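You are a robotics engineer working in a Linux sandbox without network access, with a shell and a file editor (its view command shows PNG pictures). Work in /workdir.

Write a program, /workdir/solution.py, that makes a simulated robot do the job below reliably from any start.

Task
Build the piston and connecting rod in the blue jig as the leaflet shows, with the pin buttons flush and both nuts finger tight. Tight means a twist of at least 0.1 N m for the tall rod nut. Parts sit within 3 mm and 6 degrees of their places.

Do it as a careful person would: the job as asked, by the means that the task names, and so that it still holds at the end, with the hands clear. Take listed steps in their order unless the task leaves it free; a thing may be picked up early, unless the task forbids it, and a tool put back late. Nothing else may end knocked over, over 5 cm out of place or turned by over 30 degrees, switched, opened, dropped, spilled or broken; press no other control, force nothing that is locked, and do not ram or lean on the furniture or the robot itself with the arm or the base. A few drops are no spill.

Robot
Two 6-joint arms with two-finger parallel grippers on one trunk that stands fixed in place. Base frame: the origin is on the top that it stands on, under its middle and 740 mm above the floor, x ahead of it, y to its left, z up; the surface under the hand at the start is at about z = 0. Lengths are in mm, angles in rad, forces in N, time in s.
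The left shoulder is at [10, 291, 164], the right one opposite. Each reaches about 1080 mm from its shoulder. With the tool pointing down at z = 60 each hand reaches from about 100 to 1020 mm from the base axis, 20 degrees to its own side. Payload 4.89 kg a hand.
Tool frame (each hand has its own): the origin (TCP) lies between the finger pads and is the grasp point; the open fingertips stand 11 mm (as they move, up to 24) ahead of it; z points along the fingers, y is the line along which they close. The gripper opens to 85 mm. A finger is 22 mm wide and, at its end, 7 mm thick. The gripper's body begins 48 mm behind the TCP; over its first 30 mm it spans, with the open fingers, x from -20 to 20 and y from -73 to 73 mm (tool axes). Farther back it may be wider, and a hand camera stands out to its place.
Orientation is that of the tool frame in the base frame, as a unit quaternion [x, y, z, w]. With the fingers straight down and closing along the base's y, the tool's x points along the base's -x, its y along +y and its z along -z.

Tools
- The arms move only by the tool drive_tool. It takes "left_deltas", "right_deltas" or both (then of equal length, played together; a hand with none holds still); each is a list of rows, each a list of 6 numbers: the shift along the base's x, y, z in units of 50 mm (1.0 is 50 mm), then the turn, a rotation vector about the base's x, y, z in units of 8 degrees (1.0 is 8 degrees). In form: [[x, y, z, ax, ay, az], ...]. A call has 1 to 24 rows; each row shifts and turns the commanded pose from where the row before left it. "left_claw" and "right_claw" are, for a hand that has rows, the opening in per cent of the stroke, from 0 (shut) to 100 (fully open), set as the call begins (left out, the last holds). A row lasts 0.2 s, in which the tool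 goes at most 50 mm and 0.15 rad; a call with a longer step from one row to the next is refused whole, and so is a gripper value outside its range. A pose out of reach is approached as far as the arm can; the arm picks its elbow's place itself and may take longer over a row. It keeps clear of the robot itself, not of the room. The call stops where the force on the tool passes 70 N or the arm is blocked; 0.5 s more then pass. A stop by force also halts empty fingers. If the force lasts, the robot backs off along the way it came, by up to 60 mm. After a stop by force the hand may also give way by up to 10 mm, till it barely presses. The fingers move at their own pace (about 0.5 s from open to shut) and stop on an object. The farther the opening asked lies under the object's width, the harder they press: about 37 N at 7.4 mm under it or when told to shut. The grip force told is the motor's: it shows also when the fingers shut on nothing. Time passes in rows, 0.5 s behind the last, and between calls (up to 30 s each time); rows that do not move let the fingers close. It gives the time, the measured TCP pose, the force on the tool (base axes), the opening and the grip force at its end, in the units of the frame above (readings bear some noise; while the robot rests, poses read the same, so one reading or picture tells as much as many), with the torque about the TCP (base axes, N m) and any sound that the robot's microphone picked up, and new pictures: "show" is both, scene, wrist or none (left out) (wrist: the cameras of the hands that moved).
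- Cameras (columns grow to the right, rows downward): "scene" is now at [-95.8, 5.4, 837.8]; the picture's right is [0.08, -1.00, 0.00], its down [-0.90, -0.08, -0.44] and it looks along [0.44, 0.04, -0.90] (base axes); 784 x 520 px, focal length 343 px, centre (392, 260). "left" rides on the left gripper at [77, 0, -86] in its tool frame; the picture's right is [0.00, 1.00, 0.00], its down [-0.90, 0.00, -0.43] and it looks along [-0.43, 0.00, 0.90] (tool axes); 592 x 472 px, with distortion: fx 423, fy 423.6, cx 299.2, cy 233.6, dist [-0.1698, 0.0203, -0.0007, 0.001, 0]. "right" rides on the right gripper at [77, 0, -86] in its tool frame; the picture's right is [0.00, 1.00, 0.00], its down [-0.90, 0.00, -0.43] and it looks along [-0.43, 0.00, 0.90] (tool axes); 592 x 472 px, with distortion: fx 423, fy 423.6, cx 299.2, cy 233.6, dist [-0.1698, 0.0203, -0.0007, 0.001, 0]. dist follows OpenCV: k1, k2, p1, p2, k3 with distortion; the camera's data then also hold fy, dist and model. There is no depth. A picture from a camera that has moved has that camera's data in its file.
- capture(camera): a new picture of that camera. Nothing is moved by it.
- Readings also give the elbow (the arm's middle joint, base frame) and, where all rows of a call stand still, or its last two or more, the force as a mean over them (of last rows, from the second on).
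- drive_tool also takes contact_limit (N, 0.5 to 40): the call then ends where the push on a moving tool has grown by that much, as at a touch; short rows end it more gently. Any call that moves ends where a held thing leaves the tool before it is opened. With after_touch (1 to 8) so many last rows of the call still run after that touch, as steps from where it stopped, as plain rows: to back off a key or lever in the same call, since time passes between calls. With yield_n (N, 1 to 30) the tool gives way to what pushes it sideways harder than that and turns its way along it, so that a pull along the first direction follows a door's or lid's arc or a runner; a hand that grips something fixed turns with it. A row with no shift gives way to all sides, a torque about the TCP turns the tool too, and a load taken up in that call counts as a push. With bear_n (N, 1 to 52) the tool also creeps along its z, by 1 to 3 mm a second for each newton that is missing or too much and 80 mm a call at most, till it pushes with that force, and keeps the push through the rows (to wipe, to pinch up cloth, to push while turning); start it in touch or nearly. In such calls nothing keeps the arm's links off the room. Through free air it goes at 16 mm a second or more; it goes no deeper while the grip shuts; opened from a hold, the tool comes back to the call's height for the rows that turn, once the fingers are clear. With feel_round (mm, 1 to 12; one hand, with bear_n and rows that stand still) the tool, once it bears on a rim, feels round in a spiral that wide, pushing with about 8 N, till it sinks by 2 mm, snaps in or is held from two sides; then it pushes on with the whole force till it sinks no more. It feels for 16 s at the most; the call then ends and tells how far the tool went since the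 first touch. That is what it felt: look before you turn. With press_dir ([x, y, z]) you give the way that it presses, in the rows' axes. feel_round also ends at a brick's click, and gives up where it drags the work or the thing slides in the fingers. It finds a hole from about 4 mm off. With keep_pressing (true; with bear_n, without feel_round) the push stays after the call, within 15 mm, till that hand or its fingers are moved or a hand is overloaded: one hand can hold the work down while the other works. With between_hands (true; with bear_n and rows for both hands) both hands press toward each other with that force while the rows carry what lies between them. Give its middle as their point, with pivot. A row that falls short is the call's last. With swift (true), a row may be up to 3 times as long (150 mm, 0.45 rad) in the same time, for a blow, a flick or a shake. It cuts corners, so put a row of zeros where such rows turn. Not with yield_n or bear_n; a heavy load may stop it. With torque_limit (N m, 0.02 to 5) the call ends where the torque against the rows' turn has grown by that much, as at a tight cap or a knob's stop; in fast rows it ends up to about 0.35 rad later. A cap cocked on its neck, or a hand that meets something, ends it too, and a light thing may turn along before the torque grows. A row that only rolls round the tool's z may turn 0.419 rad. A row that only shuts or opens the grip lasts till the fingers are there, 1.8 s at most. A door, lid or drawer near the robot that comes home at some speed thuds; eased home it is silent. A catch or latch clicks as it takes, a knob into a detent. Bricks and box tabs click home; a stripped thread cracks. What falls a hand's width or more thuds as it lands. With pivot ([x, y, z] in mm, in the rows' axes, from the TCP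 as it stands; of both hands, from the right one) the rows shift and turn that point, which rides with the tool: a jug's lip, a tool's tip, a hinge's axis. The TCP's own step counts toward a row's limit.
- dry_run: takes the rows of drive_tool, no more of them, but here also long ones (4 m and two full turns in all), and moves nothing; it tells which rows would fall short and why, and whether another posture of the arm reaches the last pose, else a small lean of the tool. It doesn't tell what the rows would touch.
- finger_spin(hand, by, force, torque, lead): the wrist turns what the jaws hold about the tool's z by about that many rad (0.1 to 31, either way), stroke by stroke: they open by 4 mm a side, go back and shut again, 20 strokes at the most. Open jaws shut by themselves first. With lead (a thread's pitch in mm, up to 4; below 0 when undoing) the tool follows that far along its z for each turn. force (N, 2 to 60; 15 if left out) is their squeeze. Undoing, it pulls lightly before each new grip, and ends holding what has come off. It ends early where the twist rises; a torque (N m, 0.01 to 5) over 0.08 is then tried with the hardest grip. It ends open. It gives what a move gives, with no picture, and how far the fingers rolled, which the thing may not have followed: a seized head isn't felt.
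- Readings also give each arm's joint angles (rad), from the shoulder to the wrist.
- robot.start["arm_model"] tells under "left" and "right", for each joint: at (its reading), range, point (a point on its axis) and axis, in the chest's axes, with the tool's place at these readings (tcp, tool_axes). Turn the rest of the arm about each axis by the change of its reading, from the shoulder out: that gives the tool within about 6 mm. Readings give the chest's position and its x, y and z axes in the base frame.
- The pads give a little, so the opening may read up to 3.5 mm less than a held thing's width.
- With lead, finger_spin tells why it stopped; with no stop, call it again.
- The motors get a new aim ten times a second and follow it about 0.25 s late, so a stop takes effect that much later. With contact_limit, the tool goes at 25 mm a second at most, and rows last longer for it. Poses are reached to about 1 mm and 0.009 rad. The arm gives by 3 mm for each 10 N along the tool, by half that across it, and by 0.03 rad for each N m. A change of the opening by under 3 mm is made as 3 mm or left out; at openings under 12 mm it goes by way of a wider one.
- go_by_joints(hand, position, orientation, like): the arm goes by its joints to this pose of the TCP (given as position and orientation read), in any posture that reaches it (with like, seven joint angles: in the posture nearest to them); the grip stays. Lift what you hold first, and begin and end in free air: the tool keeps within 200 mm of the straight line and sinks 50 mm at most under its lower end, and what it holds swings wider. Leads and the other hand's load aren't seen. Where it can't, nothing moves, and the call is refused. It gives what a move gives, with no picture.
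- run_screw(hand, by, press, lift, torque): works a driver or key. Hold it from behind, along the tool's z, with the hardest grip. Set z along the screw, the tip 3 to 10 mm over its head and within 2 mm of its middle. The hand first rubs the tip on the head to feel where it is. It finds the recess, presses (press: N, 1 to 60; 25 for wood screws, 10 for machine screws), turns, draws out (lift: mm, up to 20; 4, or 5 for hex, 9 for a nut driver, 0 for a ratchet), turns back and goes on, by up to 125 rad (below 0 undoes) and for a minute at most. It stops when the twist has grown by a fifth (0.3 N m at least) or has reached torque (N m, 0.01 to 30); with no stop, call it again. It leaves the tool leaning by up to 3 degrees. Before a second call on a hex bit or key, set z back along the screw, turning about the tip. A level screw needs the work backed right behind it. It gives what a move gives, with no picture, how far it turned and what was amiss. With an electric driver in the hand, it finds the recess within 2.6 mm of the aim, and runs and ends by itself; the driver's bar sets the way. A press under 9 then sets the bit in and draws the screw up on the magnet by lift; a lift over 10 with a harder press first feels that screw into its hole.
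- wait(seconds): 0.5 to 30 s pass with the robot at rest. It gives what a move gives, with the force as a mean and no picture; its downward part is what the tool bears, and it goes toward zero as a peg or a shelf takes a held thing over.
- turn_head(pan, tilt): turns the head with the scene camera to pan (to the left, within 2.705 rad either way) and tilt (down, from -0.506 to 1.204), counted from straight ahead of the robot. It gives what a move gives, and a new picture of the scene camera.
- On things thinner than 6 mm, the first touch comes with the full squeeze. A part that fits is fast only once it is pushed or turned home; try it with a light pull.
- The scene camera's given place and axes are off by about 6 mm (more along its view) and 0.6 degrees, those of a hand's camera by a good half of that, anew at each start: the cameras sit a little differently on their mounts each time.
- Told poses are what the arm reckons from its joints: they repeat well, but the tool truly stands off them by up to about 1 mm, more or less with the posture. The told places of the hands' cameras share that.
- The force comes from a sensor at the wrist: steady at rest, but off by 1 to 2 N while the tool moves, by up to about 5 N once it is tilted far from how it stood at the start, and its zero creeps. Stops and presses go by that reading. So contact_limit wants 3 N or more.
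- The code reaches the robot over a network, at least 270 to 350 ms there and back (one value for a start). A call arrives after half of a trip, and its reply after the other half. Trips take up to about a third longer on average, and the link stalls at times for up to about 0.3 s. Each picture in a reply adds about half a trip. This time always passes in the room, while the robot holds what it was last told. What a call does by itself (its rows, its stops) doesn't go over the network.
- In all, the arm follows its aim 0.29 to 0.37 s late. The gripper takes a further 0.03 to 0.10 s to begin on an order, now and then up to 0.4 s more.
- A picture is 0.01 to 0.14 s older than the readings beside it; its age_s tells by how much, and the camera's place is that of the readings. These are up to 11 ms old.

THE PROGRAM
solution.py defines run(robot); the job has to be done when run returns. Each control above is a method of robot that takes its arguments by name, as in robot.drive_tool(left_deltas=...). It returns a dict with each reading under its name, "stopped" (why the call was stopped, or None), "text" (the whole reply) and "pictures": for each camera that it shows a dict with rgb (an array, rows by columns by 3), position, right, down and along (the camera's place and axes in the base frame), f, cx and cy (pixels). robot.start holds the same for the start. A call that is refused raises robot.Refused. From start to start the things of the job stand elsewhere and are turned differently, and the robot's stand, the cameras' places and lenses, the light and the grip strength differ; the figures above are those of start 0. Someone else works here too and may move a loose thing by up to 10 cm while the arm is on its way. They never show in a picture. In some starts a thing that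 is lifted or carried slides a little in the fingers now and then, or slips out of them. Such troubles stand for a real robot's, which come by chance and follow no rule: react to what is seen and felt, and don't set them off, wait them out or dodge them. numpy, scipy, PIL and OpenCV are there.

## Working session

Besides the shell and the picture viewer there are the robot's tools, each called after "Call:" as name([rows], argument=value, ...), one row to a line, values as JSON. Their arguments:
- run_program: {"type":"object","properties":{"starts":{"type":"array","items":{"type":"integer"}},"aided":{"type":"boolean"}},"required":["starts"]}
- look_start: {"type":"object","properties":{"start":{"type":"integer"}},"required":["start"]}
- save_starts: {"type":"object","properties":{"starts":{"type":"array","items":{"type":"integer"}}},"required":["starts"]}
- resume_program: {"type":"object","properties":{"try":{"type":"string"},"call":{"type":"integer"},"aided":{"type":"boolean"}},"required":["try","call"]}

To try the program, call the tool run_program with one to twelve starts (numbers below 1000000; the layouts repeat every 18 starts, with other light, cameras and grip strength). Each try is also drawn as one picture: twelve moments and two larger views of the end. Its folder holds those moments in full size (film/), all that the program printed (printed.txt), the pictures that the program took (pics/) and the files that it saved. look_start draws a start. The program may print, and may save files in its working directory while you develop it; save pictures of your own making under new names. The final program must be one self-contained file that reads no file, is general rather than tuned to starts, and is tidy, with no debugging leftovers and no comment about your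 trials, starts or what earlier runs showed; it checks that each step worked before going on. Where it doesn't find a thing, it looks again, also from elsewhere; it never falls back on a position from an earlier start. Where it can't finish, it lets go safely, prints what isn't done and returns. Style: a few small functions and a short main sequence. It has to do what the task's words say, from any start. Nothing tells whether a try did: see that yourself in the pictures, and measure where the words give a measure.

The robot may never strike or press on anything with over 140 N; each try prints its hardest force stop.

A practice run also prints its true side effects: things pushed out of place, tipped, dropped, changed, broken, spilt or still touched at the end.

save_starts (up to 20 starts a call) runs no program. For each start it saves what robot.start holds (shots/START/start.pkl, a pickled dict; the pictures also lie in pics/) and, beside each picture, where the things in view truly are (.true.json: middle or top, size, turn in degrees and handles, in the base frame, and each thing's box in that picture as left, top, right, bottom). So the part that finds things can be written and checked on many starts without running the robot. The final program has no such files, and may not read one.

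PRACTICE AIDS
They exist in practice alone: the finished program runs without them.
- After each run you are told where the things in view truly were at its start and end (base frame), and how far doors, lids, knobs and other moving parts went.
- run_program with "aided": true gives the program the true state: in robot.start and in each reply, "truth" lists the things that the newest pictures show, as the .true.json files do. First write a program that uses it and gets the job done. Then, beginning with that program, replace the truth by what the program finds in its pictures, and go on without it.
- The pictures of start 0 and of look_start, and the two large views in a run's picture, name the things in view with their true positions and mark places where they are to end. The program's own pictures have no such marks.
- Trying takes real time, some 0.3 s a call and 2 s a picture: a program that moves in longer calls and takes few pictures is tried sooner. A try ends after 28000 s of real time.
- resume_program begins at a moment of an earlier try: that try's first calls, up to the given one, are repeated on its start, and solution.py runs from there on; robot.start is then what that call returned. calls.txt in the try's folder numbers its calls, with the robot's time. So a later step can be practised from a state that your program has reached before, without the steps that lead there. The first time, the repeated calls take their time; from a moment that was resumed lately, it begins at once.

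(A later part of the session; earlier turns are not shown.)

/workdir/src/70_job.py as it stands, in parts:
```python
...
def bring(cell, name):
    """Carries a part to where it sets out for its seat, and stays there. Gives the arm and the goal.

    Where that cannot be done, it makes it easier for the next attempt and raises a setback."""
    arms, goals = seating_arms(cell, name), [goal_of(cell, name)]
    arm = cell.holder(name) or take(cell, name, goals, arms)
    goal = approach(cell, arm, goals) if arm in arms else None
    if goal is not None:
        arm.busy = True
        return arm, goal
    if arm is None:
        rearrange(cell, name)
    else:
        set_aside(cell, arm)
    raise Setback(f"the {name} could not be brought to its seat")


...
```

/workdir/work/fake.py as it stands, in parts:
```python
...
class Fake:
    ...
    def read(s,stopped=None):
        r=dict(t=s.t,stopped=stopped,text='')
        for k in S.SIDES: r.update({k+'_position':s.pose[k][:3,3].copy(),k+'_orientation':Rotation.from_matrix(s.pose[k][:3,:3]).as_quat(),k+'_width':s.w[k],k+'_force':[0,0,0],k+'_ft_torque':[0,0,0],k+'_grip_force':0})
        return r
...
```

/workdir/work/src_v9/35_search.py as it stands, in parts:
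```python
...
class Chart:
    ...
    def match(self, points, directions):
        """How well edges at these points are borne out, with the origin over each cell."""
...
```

```bash
cd /workdir; for s in 92 93 95 98 99 102 105 107 127 133; do echo "=== $s"; awk '/press -1 5.50|press 1 5.50/ {p=1} p && /feed|press|brass/ {print} /brass/ {p=0}' runs/035_start$s/log.txt | sed 's/\[[^]]*\]//' | cut -c1-140; done; awk '$1>612 && $1<634' runs/035_start102/moves.txt | cut -c1-260;  awk '$1>530 && $1<548' runs/035_start99/moves.txt | cut -c1-260
```

```text
=== 92
 300.5 press -1 5.50  -1.84 (-0.60 -2.9 1.5) True BORE pis 1.3 pin 0.3
 364.5 feed second button (0.00 0.00 0.00) -0.29 (-0.10 0.50 0.70) BORE pis 0.3 pin -5.7 but -51.7 but 24.3
 371.7 feed first button (0.00 0.00 0.00) -0.30 (-0.50 -1.0 0.50) BORE pis 0.3 pin -5.7 but -25.7 but 24.3
 379.4 brass 1.82
 391.0 press -1 5.50  8.26 (-0.10 -2.0 1.3) True BORE pis 1.3 pin 0.3 but -18.7 but 50.3
 393.2 press -1 5.50  -1.84 (-0.40 -5.0 1.9) False BORE pis 1.3 pin 8.3 but -10.7 but 50.3
 401.9 feed second button (0.00 0.00 0.00) 1.66 (0.10 0.80 1.3) BORE pis 1.3 pin 7.3 but -11.7 but 26.3
 410.1 brass 2.31
=== 93
 288.0 press -1 5.50  -0.70 (0.80 5.0 1.6) False BORE pis 0.3 pin -0.7
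 362.9 brass 2.41
 448.9 press -1 5.50  7.60 (1.8 -0.70 0.10) True BORE pis -0.7 pin 1.3 but -17.7 but 49.3
 451.1 press -1 5.50  -1.10 (1.4 8.9 3.3) False BORE pis 0.3 pin 6.3 but -12.7 but 49.3
 457.1 feed second button (0.00 0.00 0.00) 0.61 (-1.2 -4.0 -2.8) BORE pis 0.3 pin 5.3 but -13.7 but 24.3
 465.2 brass 2.17
=== 95
 654.1 press -1 5.50  -0.84 (0.20 4.0 0.00) False BORE pis 1.0 pin -1.0
 730.6 brass 2.51
 903.6 press -1 5.50  7.06 (-0.50 1.2 0.00) True BORE pis 1.0 pin -2.0 but -21.0 but 50.0
 905.8 press -1 5.50  -1.84 (-0.10 4.2 0.20) False BORE pis 1.0 pin 7.0 but -12.0 but 50.0
 913.0 feed second button (0.00 0.00 0.00) 1.12 (-0.90 -4.4 1.3) BORE pis 1.0 pin 6.0 but -13.0 but 25.0
 921.2 brass 2.35
=== 98
 269.9 press -1 5.50  -0.50 (-1.0 2.0 0.60) True BORE pis 0.6 pin -0.4
 379.6 brass 1.66
 432.6 press -1 5.50  7.60 (-1.1 1.1 0.50) True BORE pis -0.4 pin 0.6 but -18.4 but 48.6
 434.7 press -1 5.50  -1.30 (-1.3 10.2 3.4) False BORE pis 0.6 pin 6.6 but -12.4 but 48.6
 440.8 feed second button (0.00 0.00 0.00) 1.86 (-0.60 -0.10 0.00) BORE pis 0.6 pin 5.6 but -13.4 but 24.6
 448.3 brass 2.14
=== 99
 437.2 press -1 5.50  -0.77 (1.1 5.0 -0.20) False BORE pis -0.1 pin -1.1
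 500.4 feed second button (0.00 0.00 0.00) -0.15 (2.2 -3.8 -0.30) BORE pis -2.1 pin -6.1 but -51.1 but 23.9
 506.5 feed first button (0.00 0.00 0.00) 0.52 (0.90 1.9 -1.1) BORE pis -1.1 pin -6.1 but -25.1 but 22.9
 514.5 brass 2.26
 528.7 press -1 5.50  9.63 (1.4 -0.20 -1.6) True BORE pis -1.1 pin -2.1 but -20.1 but 49.9
 531.6 press -1 5.50  -0.57 (1.0 1.7 -1.4) True BORE pis -0.1 pin 6.9 but -12.1 but 49.9
 539.1 feed second button (0.00 0.00 0.00) 0.41 (1.2 -3.6 -0.60) BORE pis -1.1 pin 5.9 but -13.1 but 23.9
 547.3 brass 0.94
 752.5 press -1 5.50  -0.77 (1.4 1.8 -1.8) True BORE pis -0.1 pin 6.9 but -12.1 but 49.9
 759.9 feed second button (0.00 0.00 0.00) 0.26 (-0.20 -4.8 0.00) BORE pis -0.1 pin 4.9 but -13.1 but 23.9
 768.0 brass 1.86
1461.8 press -1 5.50  -0.57 (1.4 1.7 -1.1) True BORE pis -0.1 pin 6.9 but 50.9
1469.3 feed second button (0.00 0.00 0.00) 0.57 (1.2 -2.6 -0.80) BORE pis -1.1 pin 5.9 but 23.9
1477.4 brass 2.11
=== 102
 444.3 press -1 5.50  -1.25 (-1.5 2.0 0.90) True BORE pis 1.1 pin 1.1
 558.7 brass 1.81
 613.9 press -1 5.50  -1.45 (0.00 4.0 0.90) False BORE pis 1.1 pin 7.1 but -10.9 but 50.1
 622.0 feed second button (0.00 0.00 0.00) 2.65 (-0.20 0.20 0.50) BORE pis 0.1 pin 7.1 but -11.9 but 26.1
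 625.1 feed second button (0.01 -0.00 1.5) 0.55 (-0.10 -5.4 -0.60) BORE pis -0.9 pin 5.1 but -13.9 but 24.1
 632.9 brass 0.92
=== 105
 519.6 press -1 5.50  -0.82 (0.40 2.8 0.60) True BORE pis 1.1 pin -0.9
 589.0 feed second button (0.00 0.00 0.00) 0.42 (-0.20 -3.4 0.40) BORE pis -0.9 pin -5.9 but -52.9 but 24.1
 594.3 feed first button (0.00 0.00 0.00) 10.75 (0.90 1.0 -1.0) BORE pis -0.9 pin -5.9 but -34.9 but 24.1
 597.8 feed first button (0.01 -0.00 1.5) 9.15 (0.60 0.70 -1.1) BORE pis 0.1 pin -3.9 but -33.9 but 25.1
 601.1 feed first button (-1.3 0.00 0.76) 7.65 (0.60 1.5 -1.4) BORE pis -0.9 pin -2.9 but -32.9 but 27.1
 604.5 feed first button (-1.3 0.00 -0.74) 6.25 (0.70 0.90 -1.1) BORE pis 0.1 pin -0.9 but -30.9 but 29.1
 608.0 feed first button (-0.01 0.00 -1.5) -0.95 (1.0 1.4 -1.8) BORE pis 0.1 pin -0.9 but -23.9 but 29.1
 616.4 brass 1.80
 626.9 press -1 5.50  7.68 (0.50 1.6 -1.2) True BORE pis 1.1 pin -0.9 but -21.9 but 56.1
 629.1 press -1 5.50  -1.52 (1.1 6.4 -0.10) False BORE pis 1.1 pin 7.1 but -11.9 but 55.1
 636.5 feed second button (0.00 0.00 0.00) 1.22 (0.60 -5.9 0.90) BORE pis 1.1 pin 6.1 but -12.9 but 24.1
 644.5 brass 1.98
=== 107
 413.8 press -1 5.50  -1.89 (0.50 0.20 1.6) False BORE pis 2.0 pin -0.0
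 479.7 feed second button (0.00 0.00 0.00) -0.57 (-0.80 0.10 -0.60) BORE pis -0.0 pin -6.0 but -51.0 but 24.0
 486.8 feed first button (0.00 0.00 0.00) 0.85 (-0.20 2.5 1.0) BORE pis -0.0 pin -5.0 but -24.0 but 25.0
 494.6 brass 2.23
 507.5 press -1 5.50  7.71 (0.10 0.50 1.5) True BORE pis 2.0 pin -1.0 but -20.0 but 51.0
 509.7 press -1 5.50  -2.39 (0.10 2.1 2.2) False BORE pis 2.0 pin 9.0 but -10.0 but 51.0
 517.1 feed second button (0.00 0.00 0.00) 2.05 (-0.10 -1.6 -0.20) BORE pis 1.0 pin 8.0 but -11.0 but 27.0
 525.3 brass 2.11
=== 127
 319.1 press -1 5.50  -1.22 (-0.80 -4.6 2.4) False BORE pis -0.2 pin -1.2
 676.8 brass 1.60
 757.7 press -1 5.50  7.06 (0.20 -2.2 1.0) True BORE pis -0.2 pin -3.2 but -22.2 but 49.8
 759.9 press -1 5.50  -1.44 (-0.50 -5.9 2.0) False BORE pis -0.2 pin 4.8 but -14.2 but 49.8
 767.1 feed second button (0.00 0.00 0.00) 0.37 (0.90 2.3 0.40) BORE pis -0.2 pin 4.8 but -14.2 but 23.8
 775.2 brass 2.38
1291.6 press 1 5.50  -2.05 (0.00 2.0 0.80) False BORE pis -2.2 pin -7.2 but -52.2
1300.5 feed first button (0.00 0.00 0.00) 0.25 (-0.60 -3.0 0.50) BORE pis -1.2 pin -5.2 but -24.2
1308.7 brass 2.35
=== 133
 266.1 press -1 5.50  -1.94 (-0.80 0.80 -0.70) False BORE pis 1.5 pin 0.5
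 345.8 brass 1.30
 506.6 press -1 5.50  8.46 (0.00 1.1 0.00) True BORE pis 0.5 pin 0.5 but -18.5 but 50.5
 508.9 press -1 5.50  -1.94 (1.7 3.8 0.20) False BORE pis 1.5 pin 7.5 but -10.5 but 50.5
 516.4 feed second button (0.00 0.00 0.00) 2.14 (-0.20 -1.7 -0.40) BORE pis 0.5 pin 7.5 but -11.5 but 25.5
 524.5 brass 2.13
 613.9 left n19 [209.2 -28.5 74.7 | 110.5 110.7 -29.3] miss (0.02 1.6 -0.12 0.34 0.02 0.11) F (0.00 4.0 0.90) w 22.3 {'contact_limit': 7}  BORE pis 1.1 pin 7.1 but -10.9 but 50.1
 615.8 right n1 [223.4 -142.0 80.6 | -119.3 120.4 14.7] miss (-0.12 -2.1 -0.06 0.18 0.06 0.08) F (-0.80 0.50 0.20) w 13.9   BORE pis 1.1 pin 7.1 but -10.9 but 51.1
 616.9 right n1 [223.6 -140.8 80.6 | -119.3 120.4 14.7] miss (0.08 -0.85 -0.06 0.18 0.06 0.08) F (-0.60 0.50 0.60) w 13.9   BORE pis 1.1 pin 7.1 but -10.9 but 50.1
 618.0 right n1 [223.7 -140.0 80.7 | -119.3 120.4 14.7] miss (0.18 -0.05 0.04 0.18 0.06 0.08) F (-0.30 0.30 0.50) w 13.9   BORE pis 1.1 pin 8.1 but -10.9 but 49.1
 622.0 right n15 [223.4 -116.6 80.3 | -119.6 120.6 14.2] miss (-0.13 -3.7 -0.36 -0.30 0.06 0.08) F (-0.20 0.20 0.50) w 13.9 {'contact_limit': 7} stopped in row 15 (right hand): the force on the tool change BORE pis 0.1 pin 7.1 but -11.9 but 26.1
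 623.1 right n1 [222.9 -119.7 80.3 | -119.6 120.6 14.2] miss (-0.50 -0.10 0.00 0.00 0.00 0.00) F (-0.60 0.60 0.60) w 13.9   BORE pis 0.1 pin 7.1 but -11.9 but 29.1
 625.1 right n5 [223.9 -114.5 81.7 | -119.4 120.7 14.2] miss (0.35 -1.6 -0.46 -0.22 0.00 -0.09) F (-0.10 -5.4 -0.60) w 13.6 {'contact_limit': 7}  BORE pis -0.9 pin 5.1 but -13.9 but 24.1
 626.6 right n1 [223.4 -112.5 82.6 | -119.1 120.5 14.5] miss (-0.15 0.45 0.44 0.18 -0.08 -0.10) F (-1.0 0.00 0.40) w 22.3   BORE pis 0.1 pin 7.1 but -11.9 but 51.1
 629.1 right n8 [223.7 -122.4 120.5 | -119.1 120.5 14.5] miss (0.25 0.08 -0.50 0.09 -0.04 -0.05) F (-0.50 0.30 0.10) w 22.3 {'contact_limit': 25}  BORE pis 0.1 pin 7.1 but -11.9
 631.6 left n8 [208.9 8.8 75.0 | 110.5 110.5 -29.4] miss (-0.30 1.9 0.18 0.16 0.00 0.03) F (-0.30 0.50 1.0) w 22.3 {'contact_limit': 25}  BORE pis 0.1 pin 7.1 but -11.9
 632.9 right n1 [223.7 -122.4 120.6 | -119.1 120.5 14.5] miss (0.25 0.08 -0.40 0.09 -0.04 -0.05) F (-0.40 0.50 0.10) w 40.3   BORE pis 0.1 pin 7.1 but -11.9
 531.6 left n7 [238.1 21.2 74.7 | 110.4 110.4 -29.4] miss (0.47 2.4 -0.05 0.08 -0.08 -0.00) F (1.0 1.7 -1.4) w 22.2 {'contact_limit': 12} stopped in row 7 (left hand): the force on the tool changed  BORE pis -0.1 pin 6.9 but -12.1 but 49.9
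 533.8 right n1 [221.9 -92.3 81.4 | -118.9 119.1 16.1] miss (-0.49 -0.31 -0.38 -0.21 0.01 -0.07) F (0.60 0.60 -0.40) w 14.0   BORE pis -0.1 pin 6.9 but -12.1 but 49.9
 535.0 right n1 [222.0 -91.7 81.5 | -118.9 119.1 16.1] miss (-0.39 0.29 -0.28 -0.21 0.01 -0.07) F (1.0 0.70 -0.20) w 14.0   BORE pis -0.1 pin 6.9 but -12.1 but 49.9
 539.1 right n15 [222.8 -66.4 81.8 | -118.6 119.1 16.3] miss (0.42 -1.4 0.02 0.03 -0.05 -0.24) F (1.2 -3.6 -0.60) w 14.0 {'contact_limit': 7}  BORE pis -1.1 pin 5.9 but -13.1 but 23.9
 540.5 right n1 [222.3 -65.4 81.6 | -118.5 119.0 16.3] miss (-0.08 -0.41 -0.18 0.11 -0.13 -0.25) F (0.80 0.00 -0.20) w 22.2   BORE pis -0.1 pin 6.9 but -12.1 but 40.9
 543.4 right n9 [222.3 -76.2 120.4 | -118.5 119.0 16.3] miss (-0.08 -0.42 0.11 0.06 -0.07 -0.13) F (0.60 0.30 -0.30) w 22.2 {'contact_limit': 25}  BORE pis -0.1 pin 6.9 but -12.1 but 40.9
 545.8 left n7 [237.1 55.5 74.0 | 110.2 110.5 -29.4] miss (-0.51 -0.27 -0.75 -0.08 -0.04 0.18) F (1.7 -0.30 -1.7) w 22.2 {'contact_limit': 25}  BORE pis -0.1 pin 5.9 but -12.1 but 40.9
 547.3 right n1 [222.3 -76.2 120.4 | -118.6 119.1 16.3] miss (-0.08 -0.42 0.11 -0.02 0.01 -0.12) F (0.50 0.50 -0.30) w 40.6   BORE pis -0.1 pin 5.9 but -12.1 but 40.9
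```

```bash
cd /workdir; cat > work/drift.py <<'E'
import re,glob,sys,numpy as np
from scipy.spatial.transform import Rotation as R
rows=[]
for run in sorted(glob.glob('runs/035_*')):
    log=open(run+'/log.txt').read()
    marks=[(float(m.group(1)),m.group(2)) for m in re.finditer(r'^ *([0-9.]+) ===== ([a-z ]+?) cpu',log,re.M)]
    prev=None
    for l in open(run+'/moves.txt'):
        t=float(l[:7]); 
        step=[n for tt,n in marks if tt<=t]
        b=l.split('BORE')[1].split() if 'BORE' in l else []
        b=[(k,float(v)) for k,v in zip(b[::2],b[1::2])]
        m=re.match(r' *[0-9.]+ (\w+) n(\d+) \[(.*?)\|(.*?)\]',l)
        p=np.array(m.group(3).split(),float); rv=np.array(m.group(4).split(),float)
        M=R.from_rotvec(np.radians(rv)).as_matrix()
        ang=np.degrees(np.arctan2(M[1,1],M[0,1]))%180
        w=float(re.search(r' w ([0-9.]+)',l).group(1))
        if prev and step and 'nut' in step[-1] and 155<p[2]<220 and M[2,2]<-.99 and [k for k,_ in b]==[k for k,_ in prev[0]] and b:
            d=dict(pis=0,pin=0,but=0)
            for (k,v),(_,u) in zip(b,prev[0]):
                d[k]=(abs(v)-abs(u)) if k=='but' else v-u
            kind='fwd' if 'torque_limit' in l else ('back' if int(m.group(2))>6 and 16<w<19 and not 'contact' in l else 'other')
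            if any(k=='but' for k,_ in b): rows.append((run[-4:],step[-1],kind,round(prev[1]/30)*30%180,d['pin'],d['but']))
        prev=(b,ang)
import collections
g=collections.defaultdict(list)
for r in rows: g[r[2],r[3] if r[2]!='other' else 0].append(r[4:])
for k,v in sorted(g.items()):
    v=np.array(v); print(k,len(v),'pin rms %.2f'%np.sqrt((v[:,0]**2).mean()),'but mean %.2f rms %.2f max %.0f'%(v[:,1].mean(),np.sqrt((v[:,1]**2).mean()),v[:,1].max()))
E
python3 work/drift.py; awk '$1>1028 && $1<1068' runs/035_start127/moves.txt | cut -c1-230; for s in 92 93 95 98 99 105 107 127 133; do echo -n "$s: "; awk '/===== cap/ {p=1} p && /BORE/ {sub(/.*BORE/,""); print; exit}' runs/035_start$s/log.txt | tr '\n' ' '; awk '/===== first nut/ {p=1} p && /BORE/ {sub(/.*BORE/,""); print; exit}' runs/035_start$s/log.txt; done
```

```text
('back', 0) 92 pin rms 0.28 but mean 0.00 rms 0.00 max 0
('back', 60) 14 pin rms 0.00 but mean 0.00 rms 0.00 max 0
('back', 120) 44 pin rms 0.26 but mean 0.00 rms 0.37 max 2
('fwd', 0) 59 pin rms 0.32 but mean 0.05 rms 0.34 max 2
('fwd', 60) 145 pin rms 0.45 but mean 0.13 rms 0.40 max 1
('other', 0) 777 pin rms 0.15 but mean -0.00 rms 0.12 max 1
1028.3 left n16 [206.9 -29.1 246.4 | -127.1 127.1 -0.2] miss (0.41 -0.30 -0.06 0.08 -0.24 -0.04) F (-0.10 0.10 0.20) w 23.9   BORE pis -1.2 pin -3.2 but -23.2
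1031.0 left n1 [206.8 -29.1 246.4 | -127.1 127.1 -0.2] miss (0.10 -0.15 -0.03 0.04 -0.12 -0.02) F (-0.10 0.30 0.30) w 17.9   BORE pis -1.2 pin -3.2 but -23.2
1033.7 left n8 [207.2 -28.5 207.1 | -127.1 127.1 -0.2] miss (0.59 0.20 0.24 0.08 -0.24 -0.02) F (-0.30 0.30 0.50) w 17.9 {'contact_limit': 9}  BORE pis -1.2 pin -3.2 but -23.2
1038.2 left n15 [205.6 -29.1 206.6 | 173.5 46.2 -0.2] miss (-1.0 -0.40 0.54 -0.47 -0.01 -0.23) F (-3.5 -2.5 3.3) w 12.9 {'torque_limit': 0.08}  BORE pis -1.2 pin -3.2 but -23.2
1042.9 left n15 [206.7 -28.6 206.3 | 127.4 -127.0 -0.2] miss (0.09 0.10 -0.56 0.00 0.16 0.14) F (-0.30 0.10 0.60) w 17.1   BORE pis -1.2 pin -3.2 but -23.2
1046.9 left n15 [206.0 -28.8 206.1 | 173.6 46.4 0.0] miss (-0.61 -0.10 0.04 -0.33 -0.09 -0.12) F (-2.7 -2.4 0.30) w 12.9 {'torque_limit': 0.08}  BORE pis -1.2 pin -4.2 but -24.2
1050.9 left n15 [207.1 -28.5 206.5 | 127.6 -126.8 -0.2] miss (0.49 0.20 -0.36 0.00 0.16 0.30) F (0.00 0.50 0.60) w 17.1   BORE pis -1.2 pin -4.2 but -26.2
1054.9 left n15 [206.0 -29.2 206.0 | 173.8 46.2 0.0] miss (-0.61 -0.50 -0.06 -0.11 -0.03 -0.23) F (-2.5 -0.70 0.70) w 12.9 {'torque_limit': 0.08}  BORE pis -1.2 pin -5.2 but -28.2
1059.1 left n15 [207.0 -29.0 206.8 | -127.0 127.4 0.2] miss (0.39 -0.30 -0.06 0.16 -0.00 -0.19) F (-0.10 0.30 0.70) w 17.1   BORE pis -1.2 pin -5.2 but -27.2
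1063.1 left n15 [206.1 -29.4 206.5 | 173.8 46.2 0.0] miss (-0.51 -0.70 0.44 -0.11 -0.03 -0.23) F (-3.0 -3.1 2.8) w 12.9 {'torque_limit': 0.08}  BORE pis -1.2 pin -5.2
92:  pis 1.3 pin 0.3 but -18.7  pis 1.3 pin 0.3 but -18.7
93:  pis -0.7 pin -0.7 but -19.7  pis -0.7 pin -0.7 but -19.7
95:  pis 0.0 pin 1.0 but 19.0  pis 0.0 pin 1.0
98:  pis -0.4 pin -1.4 but -19.4  pis -0.4 pin -1.4 but -19.4
99:  pis -1.1 pin -1.1 but -20.1  pis -1.1 pin -1.1 but -20.1
105:  pis 1.1 pin 0.1 but -17.9 but 19.1  pis 1.1 pin 0.1 but -17.9
107:  pis 1.0 pin 2.0 but -17.0  pis 1.0 pin 2.0 but -17.0
127:  pis -1.2 pin -3.2 but -23.2 but 15.8  pis -1.2 pin -3.2 but -23.2
133:  pis 0.5 pin 1.5 but -17.5  pis 0.5 pin 1.5
```

```bash
cd /workdir; for s in 92 93 95 98 99 105 107 127 133; do echo -n "$s: "; grep centred runs/035_start$s/log.txt | awk '{printf "%.0f ", $7-$5}'; echo -n " | last: "; grep " pic .*piston" runs/035_start$s/log.txt | tail -1 | cut -c1-120; done; awk '$1>770 && $1<830' runs/035_start127/log.txt | cut -c1-170; awk '$1>795 && $1<980' runs/035_start127/moves.txt | awk '{t=$1; sub(/.*BORE/,""); if ($0!=p) print t,$0; p=$0}' | head -30; grep "=====" runs/035_start127/log.txt | cut -c1-50 | head -10
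```

```text
92: -1 0 0 0 0 0 1 -1 -2  | last: 1556.6 pic 84 left piston 1 t0 on pin -1 t6 button -19 t90 button 18 t89
93: 1 1 0 1 1 0 0  | last: 1374.6 pic 80 right piston -1 t0 on pin -1 t45 button -20 t90 button 18 t90
95: 0 0 -1 -1 0 0 0 0 0  | last: 2131.3 pic 131 right piston 0 t0 on pin 0 t25 button -18 t90 button 19 t90
98: 0 -1 0 0 -1 -1 0 0 0 0 0 0  | last: 1700.1 pic 94 right piston 1 t0 on pin 1 t14 button -18 t90 button 19 t90
99: 0 0 4 -1 0 0 -1 1 -1 0  | last: 2149.5 pic 135 right piston -1 t0 on pin -1 t14 button -20 t90 button 18 t90
105: -1 -1 0 0 -1 0 -1 -1  | last: 1928.9 pic 110 right piston 0 t0 on pin -1 t63 button -20 t90 button 18 t89
107: 1 1 -1 0 -1 -1 1 1 -1 -1  | last: 1623.9 pic 95 right piston 1 t0 on pin -0 t31 button -18 t90 button 19 t90
127: -1 -3 0 0 0 0 1 -1 0 0 0 0  | last: 2428.9 pic 127 left piston -1 t0 on pin -1 t49 button -19 t90 button 18 t90
133: 1 -2 0 0 0 0 0 0 -1 -1  | last: 2129.9 pic 118 right piston 0 t0 on pin -1 t0 button -19 t90 button 18 t90
 775.2 pic 44 left piston -0 t0 on pin 5 t42 button -14 t89 button 25 t97
 775.2 brass 2.38
 795.2 press -1 0 [-0.0 -19.0 17.6 | -115.2 115.2 22.4] -1.43 (0.30 -3.6 0.00) True BORE pis -0.2 pin 4.8 but -13.2 but 24.8
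 808.1 press 1 0 [-0.0 -21.2 14.8 | -110.4 110.4 29.6] 0.08 (-0.20 1.6 0.00) True BORE pis -0.2 pin -1.2 but -20.2 but 17.8
 811.9 centred BORE pis -1.2 pin -2.2 but -21.2 but 16.8
 816.0 pic 45 right piston -1 t0 on pin -2 t41 button -21 t90 button 17 t90
 816.0 brass 2.85
 818.0 pic 46 left piston -1 t0 on pin -2 t41 button -21 t90 button 17 t90
 818.0 brass 2.79
 818.0 ===== lower shell cpu 289.84 MB 116 834 07:23
795.2  pis -0.2 pin 4.8 but -13.2 but 24.8
808.1  pis -0.2 pin -1.2 but -20.2 but 17.8
810.7  pis -0.2 pin -1.2 but -20.2 but 16.8
811.9  pis -1.2 pin -2.2 but -21.2 but 16.8
837.9  pis -1.2 pin -2.2 but -21.2
874.5  pis -1.2 pin -2.2 but -21.2 but 16.8
892.6  pis -1.2 pin -2.2 but -21.2
971.1  pis -1.2 pin -2.2 but -21.2 but 16.8
975.1  pis -1.2 pin -3.2 but -23.2 but 15.8
   0.0 ===== finding the things cpu 0.49 MB 87 89 
 154.6 ===== piston cpu 75.87 MB 102 285 07:00
 199.8 ===== rod cpu 78.88 MB 103 285 07:01
 243.6 ===== pin cpu 81.81 MB 104 285 07:03
 321.6 ===== pin buttons cpu 86.95 MB 107 285 07:0
 818.0 ===== lower shell cpu 289.84 MB 116 834 07:
 864.7 ===== gauge cpu 296.57 MB 116 834 07:24
 901.4 ===== upper shell cpu 299.12 MB 117 834 07:
 941.4 ===== cap cpu 304.55 MB 117 834 07:26
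 979.1 ===== first nut cpu 308.71 MB 117 834 07:27
```

```bash
cd /workdir; cat src/60_plan.py; cat work/mc.py | head -80
```

```text
# ---------------------------------------------------------------- choosing grasps

# A grasp is the tool's pose in a part's frame, with the part's width there and the opening to come with.
Grasp = namedtuple("Grasp", "pose width opening cost")

HOVER, SPARE, OVERHANG, MOST_TILT, SEATING_TILT = 40, 8, 22, 56, 33


def pinch(point, yaw, width, depths, offsets=(0,), cost=0, lean=0, first=0):
    """Yields the grasps all round a closing line, which runs along y unless it is turned by `yaw` or `lean`.

    The tips go past the point by one of the depths (the deeper, the more sliding the grasp outlasts),
    and the pads are set off to the side by one of the offsets."""
    line = frame(point) @ turn("z", yaw) @ turn("x", lean) @ DOWN
    for swing, depth, offset, flip in product(np.arange(first, 360, 15), depths, offsets, HALF_TURNS):
        pose = line @ turn("y", swing) @ shift(offset, 0, depth - tip_reach(width)) @ flip
        for spare, extra in ((14, 0), (7, 10)):
            yield Grasp(pose, width, min(width + spare, WIDE_OPEN), cost + extra + abs(offset) + 3 * (depths[0] - depth))


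PINCHES = {
    "piston": [((0, 0, z), yaw, 56, (16, 8), (0,), abs(yaw) / 2) for z in (38, 12) for yaw in (0, -20, 20, -55, 55, 90)],
    "rod": [((0, 0, 12), 90, 64.8, (9,)), ((0, 0, -10), 90, 74, (3,), (0, -8, 8), 90),
            *(((0, 0, z), 90, 28.5 + z / 6, (3,), (0, -5, 5), 40, 0, 7.5) for z in (-44, -52))],
    "pin": [((0, -14.5, 0), 90, 14, (9,), (-7, 7)), ((0, -13, 0), 90, 14, (4,), (-7, 7), 20)],
    "button": [*(((0, 0.9, 0), 90, 14, (4,), (-8.5, 8.5), 0, 0, first) for first in (0, 7.5)),
               ((0, 1.5, 0), 90, 14, (2,), (-8.5, 8.5), 25), ((0, 13.5, 0), 90, 7.7, (2,), (-7, 0, 7), 60),
               ((0, 8.5, 0), 0, 18, (3,), (-6, 0, 6), 70, -8)],
    "shell": [((x, 0, z), 0, 25.2, (9, 2.2), (0, -7, 7), abs(x)) for x, z in arc(20, 210, 330, 5)]
    + [((0, 0, -3), 90, 46.6, (8, 3), (0, -6, 6), 60)],
    "gauge": [((0, 0, 0), 0, 26, (5,)), ((0, -6, 0), 90, 33.4, (4,), (0, -7, 7), 30)],
    "cap": [((0, 0, 10), 90, 73.4, (7, 3), (0, -8, 8)), ((0, 0, 14), 90, 73.4, (3,), (-4, 4), 20),
            ((0, 0, 29), 0, 20, (4,), (0,), 10), ((0, 0, 31), 0, 20, (4,), (0, -7, 7), 18),
            ((0, 0, 25.1), 0, 19.3, (6,), (0,), 20, 90)],
    "nut": [((0, 0, 11.5), 0, 13, (7.5, 4), (0, -7, 7)), ((0, 0, 10), 90, 15, (3,), (0, -4, 4, -7, 7), 50),
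            ((0, 0, 10), 90, 15, (0,), (0, -7, 7), 180),
            *(((0, 0, 11.5), yaw, 14.4, (4, 1), (-7, 7), 80) for yaw in (-15, 15)),
            *(((0, 0, 13), yaw, 13, (-0.4,), (0,), 190) for yaw in (-10, -6, 6, 10))],
}


@cache
def grasps_of(kind):
    grasps = (grasp._replace(pose=same @ grasp.pose)
              for way in PINCHES[kind] for grasp in pinch(*way) for same in SYMMETRIES[kind])
    return list({(np.round(grasp.pose * 20).astype(int).tobytes(), grasp.opening): grasp for grasp in grasps}.values())


def variants(name, goals):
    """The goals in all turns in which the part looks the same."""
    return [goal._replace(pose=goal.pose @ same) for goal in goals for same in SYMMETRIES[kind_of(name)]]


def tilts(parts, grasps, most):
    """The tool's tilt for each pose of a part and each grasp; infinite if too much, or if a tip meets the table."""
    x, y, z, height = np.einsum("mi,nij->jmn", np.array(parts)[:, 2], [grasp.pose for grasp in grasps])
    width = np.array([grasp.width for grasp in grasps])
    lowest = height + z * tip_reach(width) - 11 * abs(x) - (width / 2 + 7.5) * abs(y)
    angles = np.degrees(np.arccos(np.clip(-z, -1, 1)))
    return np.where((angles < most) & (lowest > -1), angles, np.inf)


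def goal_costs(name, part, goals, grasps, slack=0):
    """For each goal and each grasp, the cost of taking a part there, leaving aside what is in the way.

    A hand that seats a button must not overhang it by much, as the other hand needs its half of the jig."""
    most = [[slack + (SEATING_TILT if goal.guides and name != "rod" else MOST_TILT)] for goal in goals]
    costs = tilts([goal.pose for goal in goals], grasps, most)
    if goals[0].guides and kind_of(name) == "button":
        costs[:, [apply(grasp.pose, CAMERA_ENDS)[:, 1].max() > OVERHANG + 4 * slack for grasp in grasps]] = np.inf
    return costs + [[goal.cost + 0.05 * apart(part, goal.pose)[1]] for goal in goals]


def retreat(tool):
    """The poses by which a hand leaves a part, or comes to it."""
    return [tool, tool @ shift(z=-15), tool @ shift(z=-HOVER), shift(z=60) @ tool @ shift(z=-HOVER)]


def taking_cost(room, cleared, tool, grasp, least):
    """The cost of a tight fit on the way down to a part, and with the jaws shut on it."""
    cost = room.crowding(retreat(tool), grasp.opening, least)
    return cost + cleared.crowding([tool], grasp.width, least) if cost < np.inf else cost


def putting_cost(room, goal, grip, width, least=0.3):
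    """The cost of a tight fit at a goal, and of a camera that looks against the way in."""
    tool = goal.pose @ grip
    way_in = [frame(share * goal.way) @ tool for share in (0, 1, 0.5, 0.2)]
    cost = room.crowding(way_in, width, least) + 30 * max(-tool[:2, 0] @ unit(goal.way)[:2], 0)
    return cost + room.crowding(retreat(tool), min(width + SPARE, WIDE_OPEN), least) if cost < np.inf else cost


def best_goals(room, goals, costs, grasp, least=0.3):
    """Yields the goals that a grasp serves, each with its whole cost, the best first."""
    options = [(costs[index], goals[index]) for index in np.argsort(costs)[:40]]
    return cheapest(options, lambda goal: putting_cost(room, goal, grasp.pose, grasp.width, least))


def plans(cell, name, goals, arms, least=0.3):
    """Yields arm, grasp and goal by which a part can be taken to a goal: the best first, and no two alike.

    After grasps have failed, it avoids their like and asks for more room."""
    def surcharge(arm, grasp, costs):
        tool = part @ grasp.pose
        cost = taking_cost(*rooms[arm], tool, grasp, least + len(cell.foiled) % 3)
        if cost < np.inf:
            cost += sum(100 / (1 + norm((abs(inv(old) @ tool) - np.eye(4)) * (3, 3, 3, 0.15)) ** 2) for old in cell.foiled)
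            cost += next(best_goals(rooms[arm][1], goals, costs, grasp, least), [np.inf])[0] - costs.min()
        return cost

    part, goals, grasps = cell.things[name], variants(name, goals), grasps_of(kind_of(name))
    taking = [(tilt + grasp.cost, grasp) for tilt, grasp in zip(tilts([part], grasps, MOST_TILT)[0], grasps) if tilt < np.inf]
    putting = goal_costs(name, part, goals, [grasp for _, grasp in taking]).T if taking else []
    options = ((cost + costs.min() + effort(arm, part[:3, 3]), arm, grasp, costs)
               for (cost, grasp), costs in zip(taking, putting) for arm in arms)
    rooms, offered = {arm: (cell.room(arm), cell.room(arm, without=[name])) for arm in arms}, set()
    for _, arm, grasp, costs in cheapest(options, surcharge):
        for _, goal in islice(best_goals(rooms[arm][1], goals, costs, grasp, least), 2):
            likeness = arm, np.round(np.array([part, goal.pose]) @ grasp.pose * (3, 3, 3, 0.02)).astype(int).tobytes()
            if likeness not in offered:
                offered.add(likeness)
                yield arm, grasp, goal


def placings(cell, arm, goals):
    """Yields the goals that the held part can be taken to, the best first; none if it has swung round in the jaws."""
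    goals, grasp = variants(arm.holds, goals), Grasp(arm.grip, arm.width, arm.width, 0)
    costs = goal_costs(arm.holds, arm.pose @ inv(arm.grip), goals, [grasp], slack=4)[:, 0]
    return (goal for _, goal in best_goals(cell.room(arm), goals, costs, grasp, -1) if abs(arm.width - arm.span) < 12)


# ---------------------------------------------------------------- taking anew

ROCKS = {"button": (0, 36), "nut": (0, -22, 22), "cap": (0, -15, 15), "shell": (0, -30, 30)}
REGRASP = 150


def releases_of(kind):
    """Yields the poses in which a part can be let go on the table, each with the rest that it then rocks into."""
    for attitude, _ in RESTS[kind]:
        rocks = [turn("x", angle) for angle in ROCKS.get(kind, (0,))]
        rocks += [turn("y", 90)] * (kind == "shell" and attitude is UPRIGHT)
        yield from ((resting(SHAPES[kind], rock @ attitude), resting(SHAPES[kind], attitude)) for rock in rocks)


def free_spots(cell, name):
    """Yields free places on the table, each with a cost. That holds some chance, so that attempts differ."""
    taken = np.concatenate([skin_at(*thing) for thing in cell.things.items()])[:, :2]
    spots = np.mgrid[150:411:20, -330:331:20].reshape(2, -1).T
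    free = cdist(spots, taken).min(1) - norm(np.ptp(shape_of(name).triangles, axis=(0, 1))) / 2
    costs = 2000 / np.clip(free, 0.1, 70) + 0.1 * norm(spots - (330, 0), axis=1) + cell.chance.uniform(0, 15, len(spots))
    while costs.min() < 250:
        spot = spots[costs.argmin()]
        yield shift(*spot), costs.min()
        costs[norm(spots - spot, axis=1) < 90] = np.inf


def seating_costs(cell, name, arm):
    """For each grasp, the cost of seating a part that this arm holds by it."""
    grasps, goals, room = grasps_of(kind_of(name)), variants(name, [goal_of(cell, name)]), cell.room(arm, without=[name])
    costs = goal_costs(name, goals[0].pose, goals, grasps).T + (0 if arm in seating_arms(cell, name) else np.inf)
    return np.array([next(best_goals(room, goals, *pair), [np.inf])[0] for pair in zip(costs, grasps)])


def prospects(cell, name, releases, rests):
    """For each rest, the best ways on from there to the seat, by way of more rests if need be: cost, arm, grasp."""
    grasps, again = grasps_of(kind_of(name)), np.inf
    taking = tilts(rests, grasps, MOST_TILT) + [grasp.cost for grasp in grasps]
    putting = np.min([tilts(np.array(releases) @ same, grasps, MOST_TILT) for same in SYMMETRIES[kind_of(name)]], 0)
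    seating = np.array([seating_costs(cell, name, arm) for arm in cell.arms])
    for _ in range(2):
        again = (putting + REGRASP + (taking + np.minimum(seating.min(0), again)).min(1, keepdims=True)).min(0)
    return [sorted(((costs[index], arm, grasps[index]) for arm, costs in zip(cell.arms, row + np.minimum(seating, again))
                    for index in np.argsort(costs)[:6]), key=lambda way: way[0]) for row in taking]


def spare_goals(cell, name):
    """Places to set a part down at in order to take it anew, each with the cost of going on from there."""
    def onward(rest, ways):
        return min(5 * REGRASP, next((cost for cost, arm, grasp in ways if rooms[arm].crowding(
            retreat(rest @ grasp.pose)[::3], grasp.opening) < np.inf), np.inf))

    rooms = {arm: cell.room(arm, without=[name]) for arm in cell.arms}
    releases, rests = zip(*releases_of(kind_of(name)))
    goals, ways = [], list(zip(releases, rests, prospects(cell, name, releases, rests)))
    for (spot, cost), yaw in product(islice(free_spots(cell, name), 6), range(0, 360, 30)):
        place = spot @ turn("z", yaw)
        goals += [Goal(place @ release, 25 * UP, [], cost + onward(place @ rest, onwards) + apart(release, rest)[1] / 2)
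                  for release, rest, onwards in ways]
    if name == "rod" and "rack" in cell.things:
        goals.append(Goal(cell.things["rack"] @ KEPT[name][1], 115 * UP, ["rack"], 60))
    return goals


# ---------------------------------------------------------------- sliding out of a nook

# A hook is a tool's pose and opening, how much lower it feels for a touch, and the shift by which it then draws a part.
Hook = namedtuple("Hook", "pose opening sink slide")


def hooks(room, name, part):
    """Yields ways to draw a part along with one fingertip, behind it or in a standing nut's hole, each with a cost."""
    def finger(point, offset, opening, side=1):
        return [point @ DOWN @ shift(offset, side * opening / 2, -tip_reach(opening)) @ flip for flip in HALF_TURNS]

    points, centre = skin_at(name, part, True)[:, :3], apply(part, middle(shape_of(name)))
    floor, top = points[:, 2].min(), points[:, 2].max()
    for angle, length in product(range(0, 360, 15), (14, 40)):
        way = turn("z", angle)[:3, 0]
        gaps = [room.fine.query(points[points[:, 2] > floor + 3] + far * way)[0].min() for far in np.linspace(0, length, 9)]
        if min(gaps) < min(gaps[0], 1.5) - 0.3:
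            continue
        above = (frame(centre + length * way) @ turn("z", yaw) @ DOWN @ shift(z=-20) for yaw in range(0, 360, 30))
        cost = sum(np.clip(10 - room.clearance(pose, 30), 0, 30) for pose in above)
        behind = frame((*(centre - way * (3 + ((centre - points) @ way).max()))[:2], floor + 2.5)) @ turn("z", angle - 90)
        for tilt, offset, opening in product((0, -15, 15), (0, -6, 6), (50, WIDE_OPEN)):
            for pose in finger(behind @ shift(z=abs(tilt) / 4) @ turn("y", tilt), offset, opening):
                yield cost + abs(tilt) + abs(offset), Hook(pose, opening, 0, length * way)
        if kind_of(name) == "nut" and abs(part[2, 2]) > 0.9 and length < 20:
            for yaw, tilt, side in product(range(0, 360, 15), (40, 54), (-1, 1)):
                corner = frame((*centre[:2], top + 2)) @ turn("z", yaw) @ turn("x", -20 * side) @ turn("y", tilt)
                yield from ((cost + tilt, Hook(pose, 14, 7, length * way - UP)) for pose in finger(corner, 10, 14, side))
"""kinematic test: mc.py whole layouts..  |  mc.py part[,part] seeds.. (part dropped at random)"""
import sys,pickle,time,os,numpy as np
sys.path.insert(0,'/workdir'); import solution as S
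from numpy.linalg import inv,norm
from scipy.spatial.transform import Rotation
from scipy.spatial import KDTree
src=open('/workdir/work/fake.py').read(); exec(src[src.index('class Fake'):src.index('LOG=[]')])
LOG=[]
S.note=lambda *a: (LOG.append(a), a[0]=="slid too far" and print(a)); S.watch=S.checkpoint=S.dropped=lambda *a:None
S.draw_out=lambda cell,arm,board: arm.move([S.frame(18*cell.things[board][:3,:3]@S.OUT)@arm.aim])
class V: tool=np.eye(4)
S.Cell.look=lambda s,arm: V
def confirm(cell,name,view): cell.robot.next_width=S._w
S.confirm=confirm
S._w=0; old=S.plans
def plans(*a):
    for p in old(*a): S._w=p[1].width; yield p
S.plans=plans
S.grip_seen=lambda cell,arm,view: arm.grip
S.sighted=lambda *a: np.eye(4)
S.inspect=lambda cell,arm,name,goal: cell.place(name,goal.pose)
S.shows_brass=lambda *a: True
h=[0]
def nut_height(*a): return 0.5
S.nut_height=nut_height; S.takes_twist=lambda *a: True
sq=S.square_up
def square_up(cell):
    cell.robot.next_width=26; return sq(cell)
S.square_up=square_up
def settled(name,pose):
    k=S.kind_of(name); shape=S.SHAPES[k]
    if pose[2,3]>100: return pose
    up=max((S.apply(same,att[2,:3]) for att,_ in S.RESTS[k] for same in S.SYMMETRIES[k]),key=lambda u:u@pose[2,:3])
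    r=Rotation.align_vectors([(0,0,1)],[pose[:3,:3]@up])[0].as_matrix()
    c=S.apply(pose,S.middle(shape))
    return S.shift(*c[:2])@S.resting(shape,S.frame((0,0,0),r@pose[:3,:3]))
ORIG={}
def find(cell,name,*a):
    if name in S.FIXTURES: cell.place(name,cell.last_seen[name])
    elif name in ORIG and norm(ORIG[name][:3,3]-cell.last_seen[name][:3,3])<1e-6: cell.place(name,ORIG[name])
    else: cell.place(name,settled(name,cell.last_seen[name]))
S.find=find
ld=S.let_down
def let_down(cell,arm): LOG.append(('SETBACK','LET DOWN')); return ld(cell,arm)
S.let_down=let_down
def things_of(i):
    things=pickle.load(open(f'/workdir/work/things{i}.pkl','rb'))
    if (inv(things['jig'])@things['pin board'])[1,3]>0: things['jig']=things['jig']@S.turn('z',180)
    return things
def report(only=None):
    out=[]
    for l in LOG:
        if l[0]=='take' and (only is None or l[1] in only):
            out.append('%s:%s c%d t%s'%(l[1].replace('first ','1').replace('second ','2')[:4],l[2][0],l[5],'/'.join('%.0f'%x for x in l[6])))
        if l[0]=='slide out': out.append('SLIDE:%s %s'%(l[2][0],S.fmt(l[6])))
        if l[0]=='square up': out.append('SQ:%s %s'%(l[1][0],S.fmt(l[2])))
        if l[0] in('SETBACK','UNFINISHED') and 'brought' not in str(l[1]): out.append('!'+str(l[1])[-22:])
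    return ' '.join(out[:22])
def dropped_cell(name,seed):
    rng=np.random.default_rng(seed+1000*list(S.SEATS).index(name)); i=seed%18
    cell=S.Cell(Fake())
    for n,p in things_of(i).items(): cell.place(n,p)
    home=cell.things[name][:2,3]
    for n in S.SEATS:
        if n==name: break
        cell.forget(n); cell.place(n,S.goal_of(cell,n).pose@S.shift(y={'pin':21,'button':6}.get(S.kind_of(n),0))); cell.built.append(n)
    cell.forget(name); k=S.kind_of(name); shape=S.SHAPES[k]
    tree=KDTree(np.concatenate([S.skin_at(*t,True)[:,:3] for t in list(cell.things.items())+[('stand',np.eye(4))]])); ground=S.height_map(cell.solid()+S.FEET)
    while True:
        u=rng.uniform(); xy=u*home+(1-u)*cell.things['jig'][:2,3]+rng.normal(size=2)*50
        a=rng.integers(len(S.RESTS[k])); pose=S.shift(*xy)@S.turn('z',rng.uniform(0,360))@S.resting(shape,S.RESTS[k][a][0])
        g=float(ground(np.r_[xy,0]))
        if g>13: continue
        pose=S.shift(z=g)@pose; pts=S.skin_at(name,pose,True)[:,:3]
        if (pts[:,2]>=ground(pts)-0.5).all() and tree.query(pts[pts[:,2]>g+3])[0].min()>1: break
    cell.place(name,pose); return cell,i,xy,a,g
if __name__=='__main__':
  if sys.argv[1]=='late':
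    for i in map(int,sys.argv[2:]):
        cell=S.Cell(Fake()); things=things_of(i); LOG.clear(); ORIG.update(things); t=time.process_time()
```

```bash
cd /workdir; cat runs/035_*/log.txt | awk '/ stroke /{k=($3>1.25)?"fast":"slow"; n[k]++; s=($0~/stopped/); last=k; ls=s; row=$9; w=$5; tw=$4} / twists /{ok=($0 !~ /\(([^ ]+ ){15}/); print last, ls?("stop row " row):"end", "w", w, "tw", tw, ok?"TIGHT":"false"} END{print n["fast"], n["slow"]}' | sort | awk '{printf "%s; ", $0} END{print ""}'; grep -m3 -h "torque grew" runs/035_start133/calls.txt | cut -c1-400; head -c 600 runs/035_start133/calls.txt
```

```text
157 51; fast end w 12.90 tw 0.06 false; fast end w 14.80 tw 0.11 TIGHT; fast stop row 10 w 12.80 tw 0.01 false; fast stop row 11 w 12.90 tw 0.08 false; fast stop row 14 w 12.90 tw -0.09 TIGHT; fast stop row 14 w 14.30 tw 0.09 TIGHT; fast stop row 15 w 12.70 tw -0.02 false; fast stop row 15 w 12.70 tw -0.03 false; fast stop row 15 w 12.70 tw 0.08 false; fast stop row 15 w 12.80 tw -0.05 TIGHT; fast stop row 15 w 12.90 tw 0.01 false; fast stop row 15 w 13.30 tw -0.05 TIGHT; fast stop row 15 w 14.80 tw 0.00 false; fast stop row 2 w 12.70 tw -0.01 false; fast stop row 2 w 12.80 tw -0.01 false; fast stop row 3 w 12.80 tw 0.00 false; fast stop row 3 w 14.80 tw 0.00 false; fast stop row 4 w 12.70 tw 0.00 false; fast stop row 4 w 12.90 tw -0.01 false; fast stop row 5 w 12.80 tw -0.01 false; fast stop row 5 w 12.90 tw 0.05 false; fast stop row 5 w 12.90 tw 0.09 false; fast stop row 5 w 13.00 tw 0.00 false; fast stop row 5 w 14.90 tw -0.01 false; fast stop row 6 w 12.70 tw 0.01 false; fast stop row 6 w 14.80 tw 0.07 false; fast stop row 8 w 12.90 tw -0.01 false; fast stop row 8 w 12.90 tw 0.01 false; fast stop row 9 w 12.90 tw 0.06 false; fast stop row 9 w 14.90 tw -0.03 false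; slow stop row 10 w 14.90 tw -0.06 TIGHT; slow stop row 13 w 0.00 tw -0.01 false; slow stop row 15 w 12.70 tw -0.08 TIGHT; slow stop row 15 w 12.80 tw -0.04 TIGHT; slow stop row 15 w 12.80 tw -0.06 TIGHT; slow stop row 15 w 12.90 tw -0.08 TIGHT; slow stop row 15 w 12.90 tw -0.09 TIGHT; slow stop row 15 w 13.00 tw -0.07 TIGHT; slow stop row 18 w 12.70 tw -0.11 TIGHT; slow stop row 19 w 13.00 tw -0.13 TIGHT; slow stop row 3 w 12.90 tw -0.01 false; slow stop row 3 w 14.80 tw 0.02 false; slow stop row 4 w 12.90 tw 0.00 false; slow stop row 4 w 14.90 tw 0.01 false; slow stop row 5 w 12.70 tw -0.06 TIGHT; slow stop row 5 w 12.90 tw -0.01 false; slow stop row 6 w 13.00 tw -0.02 false; slow stop row 6 w 13.00 tw -0.02 false; slow stop row 6 w 13.30 tw -0.03 false; slow stop row 7 w 14.80 tw -0.04 false; slow stop row 8 w 13.20 tw -0.03 TIGHT; slow stop row 8 w 14.90 tw -0.02 false; slow stop row 8 w 14.90 tw -0.02 false; slow stop row 9 w 13.20 tw -0.03 TIGHT; slow stop row 9 w 14.80 tw -0.01 false; 
1 2.5 s drive_tool
2 5.0 s drive_tool
3 5.3 s dry_run
4 6.5 s drive_tool
5 8.3 s drive_tool
6 8.7 s capture
7 9.2 s dry_run
8 12.3 s drive_tool
9 12.6 s capture
10 13.2 s dry_run
11 15.8 s drive_tool
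12 16.1 s capture
13 16.7 s dry_run
14 19.5 s drive_tool
15 19.8 s capture
16 23.4 s dry_run
17 27.2 s drive_tool
18 27.5 s capture
19 28.1 s dry_run
20 31.9 s drive_tool
21 32.3 s capture
22 32.9 s dry_run
23 36.7 s drive_tool
24 37.0 s capture
25 37.6 s dry_run
26 43.4 s drive_tool
27 46.2 s drive_tool
28 46.5 s capture
29 57.6 s drive_tool
30 57.9 s dry_run
31 59.1 s drive_tool
32 63.1 s drive_
```

```bash
cd /workdir; for s in 92 93 95 98 99 102 105 107 127 133; do echo "$s: $(grep -E 'SETBACK|DROPPED|slid too|does not go|LOST' runs/035_start$s/log.txt | cut -c1-60 | sed 's/SETBACK //; s/the //; s/  */ /g; s/could not be brought to its seat/nb/' | tr '\n' ';')"; done
```

```text
92: 1090.2 second nut is not where it was;
93:  346.4 first button could not be brought to its ;1014.5 second nut lies too tightly for this gras;
95:  167.7 DROPPED piston [153.8 41.8 230.0 | -16.4 -179.1 0.4]; 167.7 dropped on purpose; 212.9 piston is not where it was; 259.3 piston is not where it was; 303.0 piston is not where it was; 359.1 piston nb; 437.6 piston nb; 497.3 piston nb; 713.7 first button could not be brought to its ; 818.7 second button could not be brought to its;1135.6 cap nb;1202.1 cap nb;
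98:  352.2 second button could not be brought to its;
99:  154.0 DROPPED piston [286.5 -52.6 229.6 | -31.8 177.0 0.0]; 154.0 dropped on purpose; 270.8 piston nb; 558.9 BUTTON LOST 1; 624.1 second button could not be brought to its; 689.1 second button could not be brought to its;1220.7 BUTTON LOST 1;1389.0 second button could not be brought to its;
102:  245.3 DROPPED pin [211.5 184.5 170.4 | 66.2 -167.3 0.2]; 245.3 dropped on purpose; 296.4 pin is not where it was; 347.2 pin is not where it was; 531.4 second button could not be brought to its; 644.0 BUTTON LOST 1; 735.1 second button could not be brought to its; 830.7 second button could not be brought to its;
105:  348.2 does not go in; 768.8 upper shell is not where it was; 846.8 right arm did not get there (stopped in r;1306.2 second nut could not be brought to its se;1381.0 second nut could not be brought to its se;1460.7 second nut could not be brought to its se;
107:  135.3 piston is not where it was; 219.4 left arm did not get there (stopped in ro; 263.4 DROPPED rod [315.9 43.4 303.7 | -123.7 129.4 -3.6]; 263.4 dropped on purpose;
127:  366.2 first button cannot be taken; 606.7 there is nowhere to put first button; 659.8 first button could not be brought to its ;1135.1 BUTTON LOST -1;1226.0 first button could not be brought to its ;1768.8 second nut could not be brought to its se;1852.1 second nut could not be brought to its se;1928.6 second nut could not be brought to its se;
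133:  329.4 first button could not be brought to its ; 797.7 first nut could not be brought to its sea; 890.8 first nut could not be brought to its sea; 980.5 first nut could not be brought to its sea;1078.2 first nut could not be brought to its sea;1176.1 first nut could not be brought to its sea;
```

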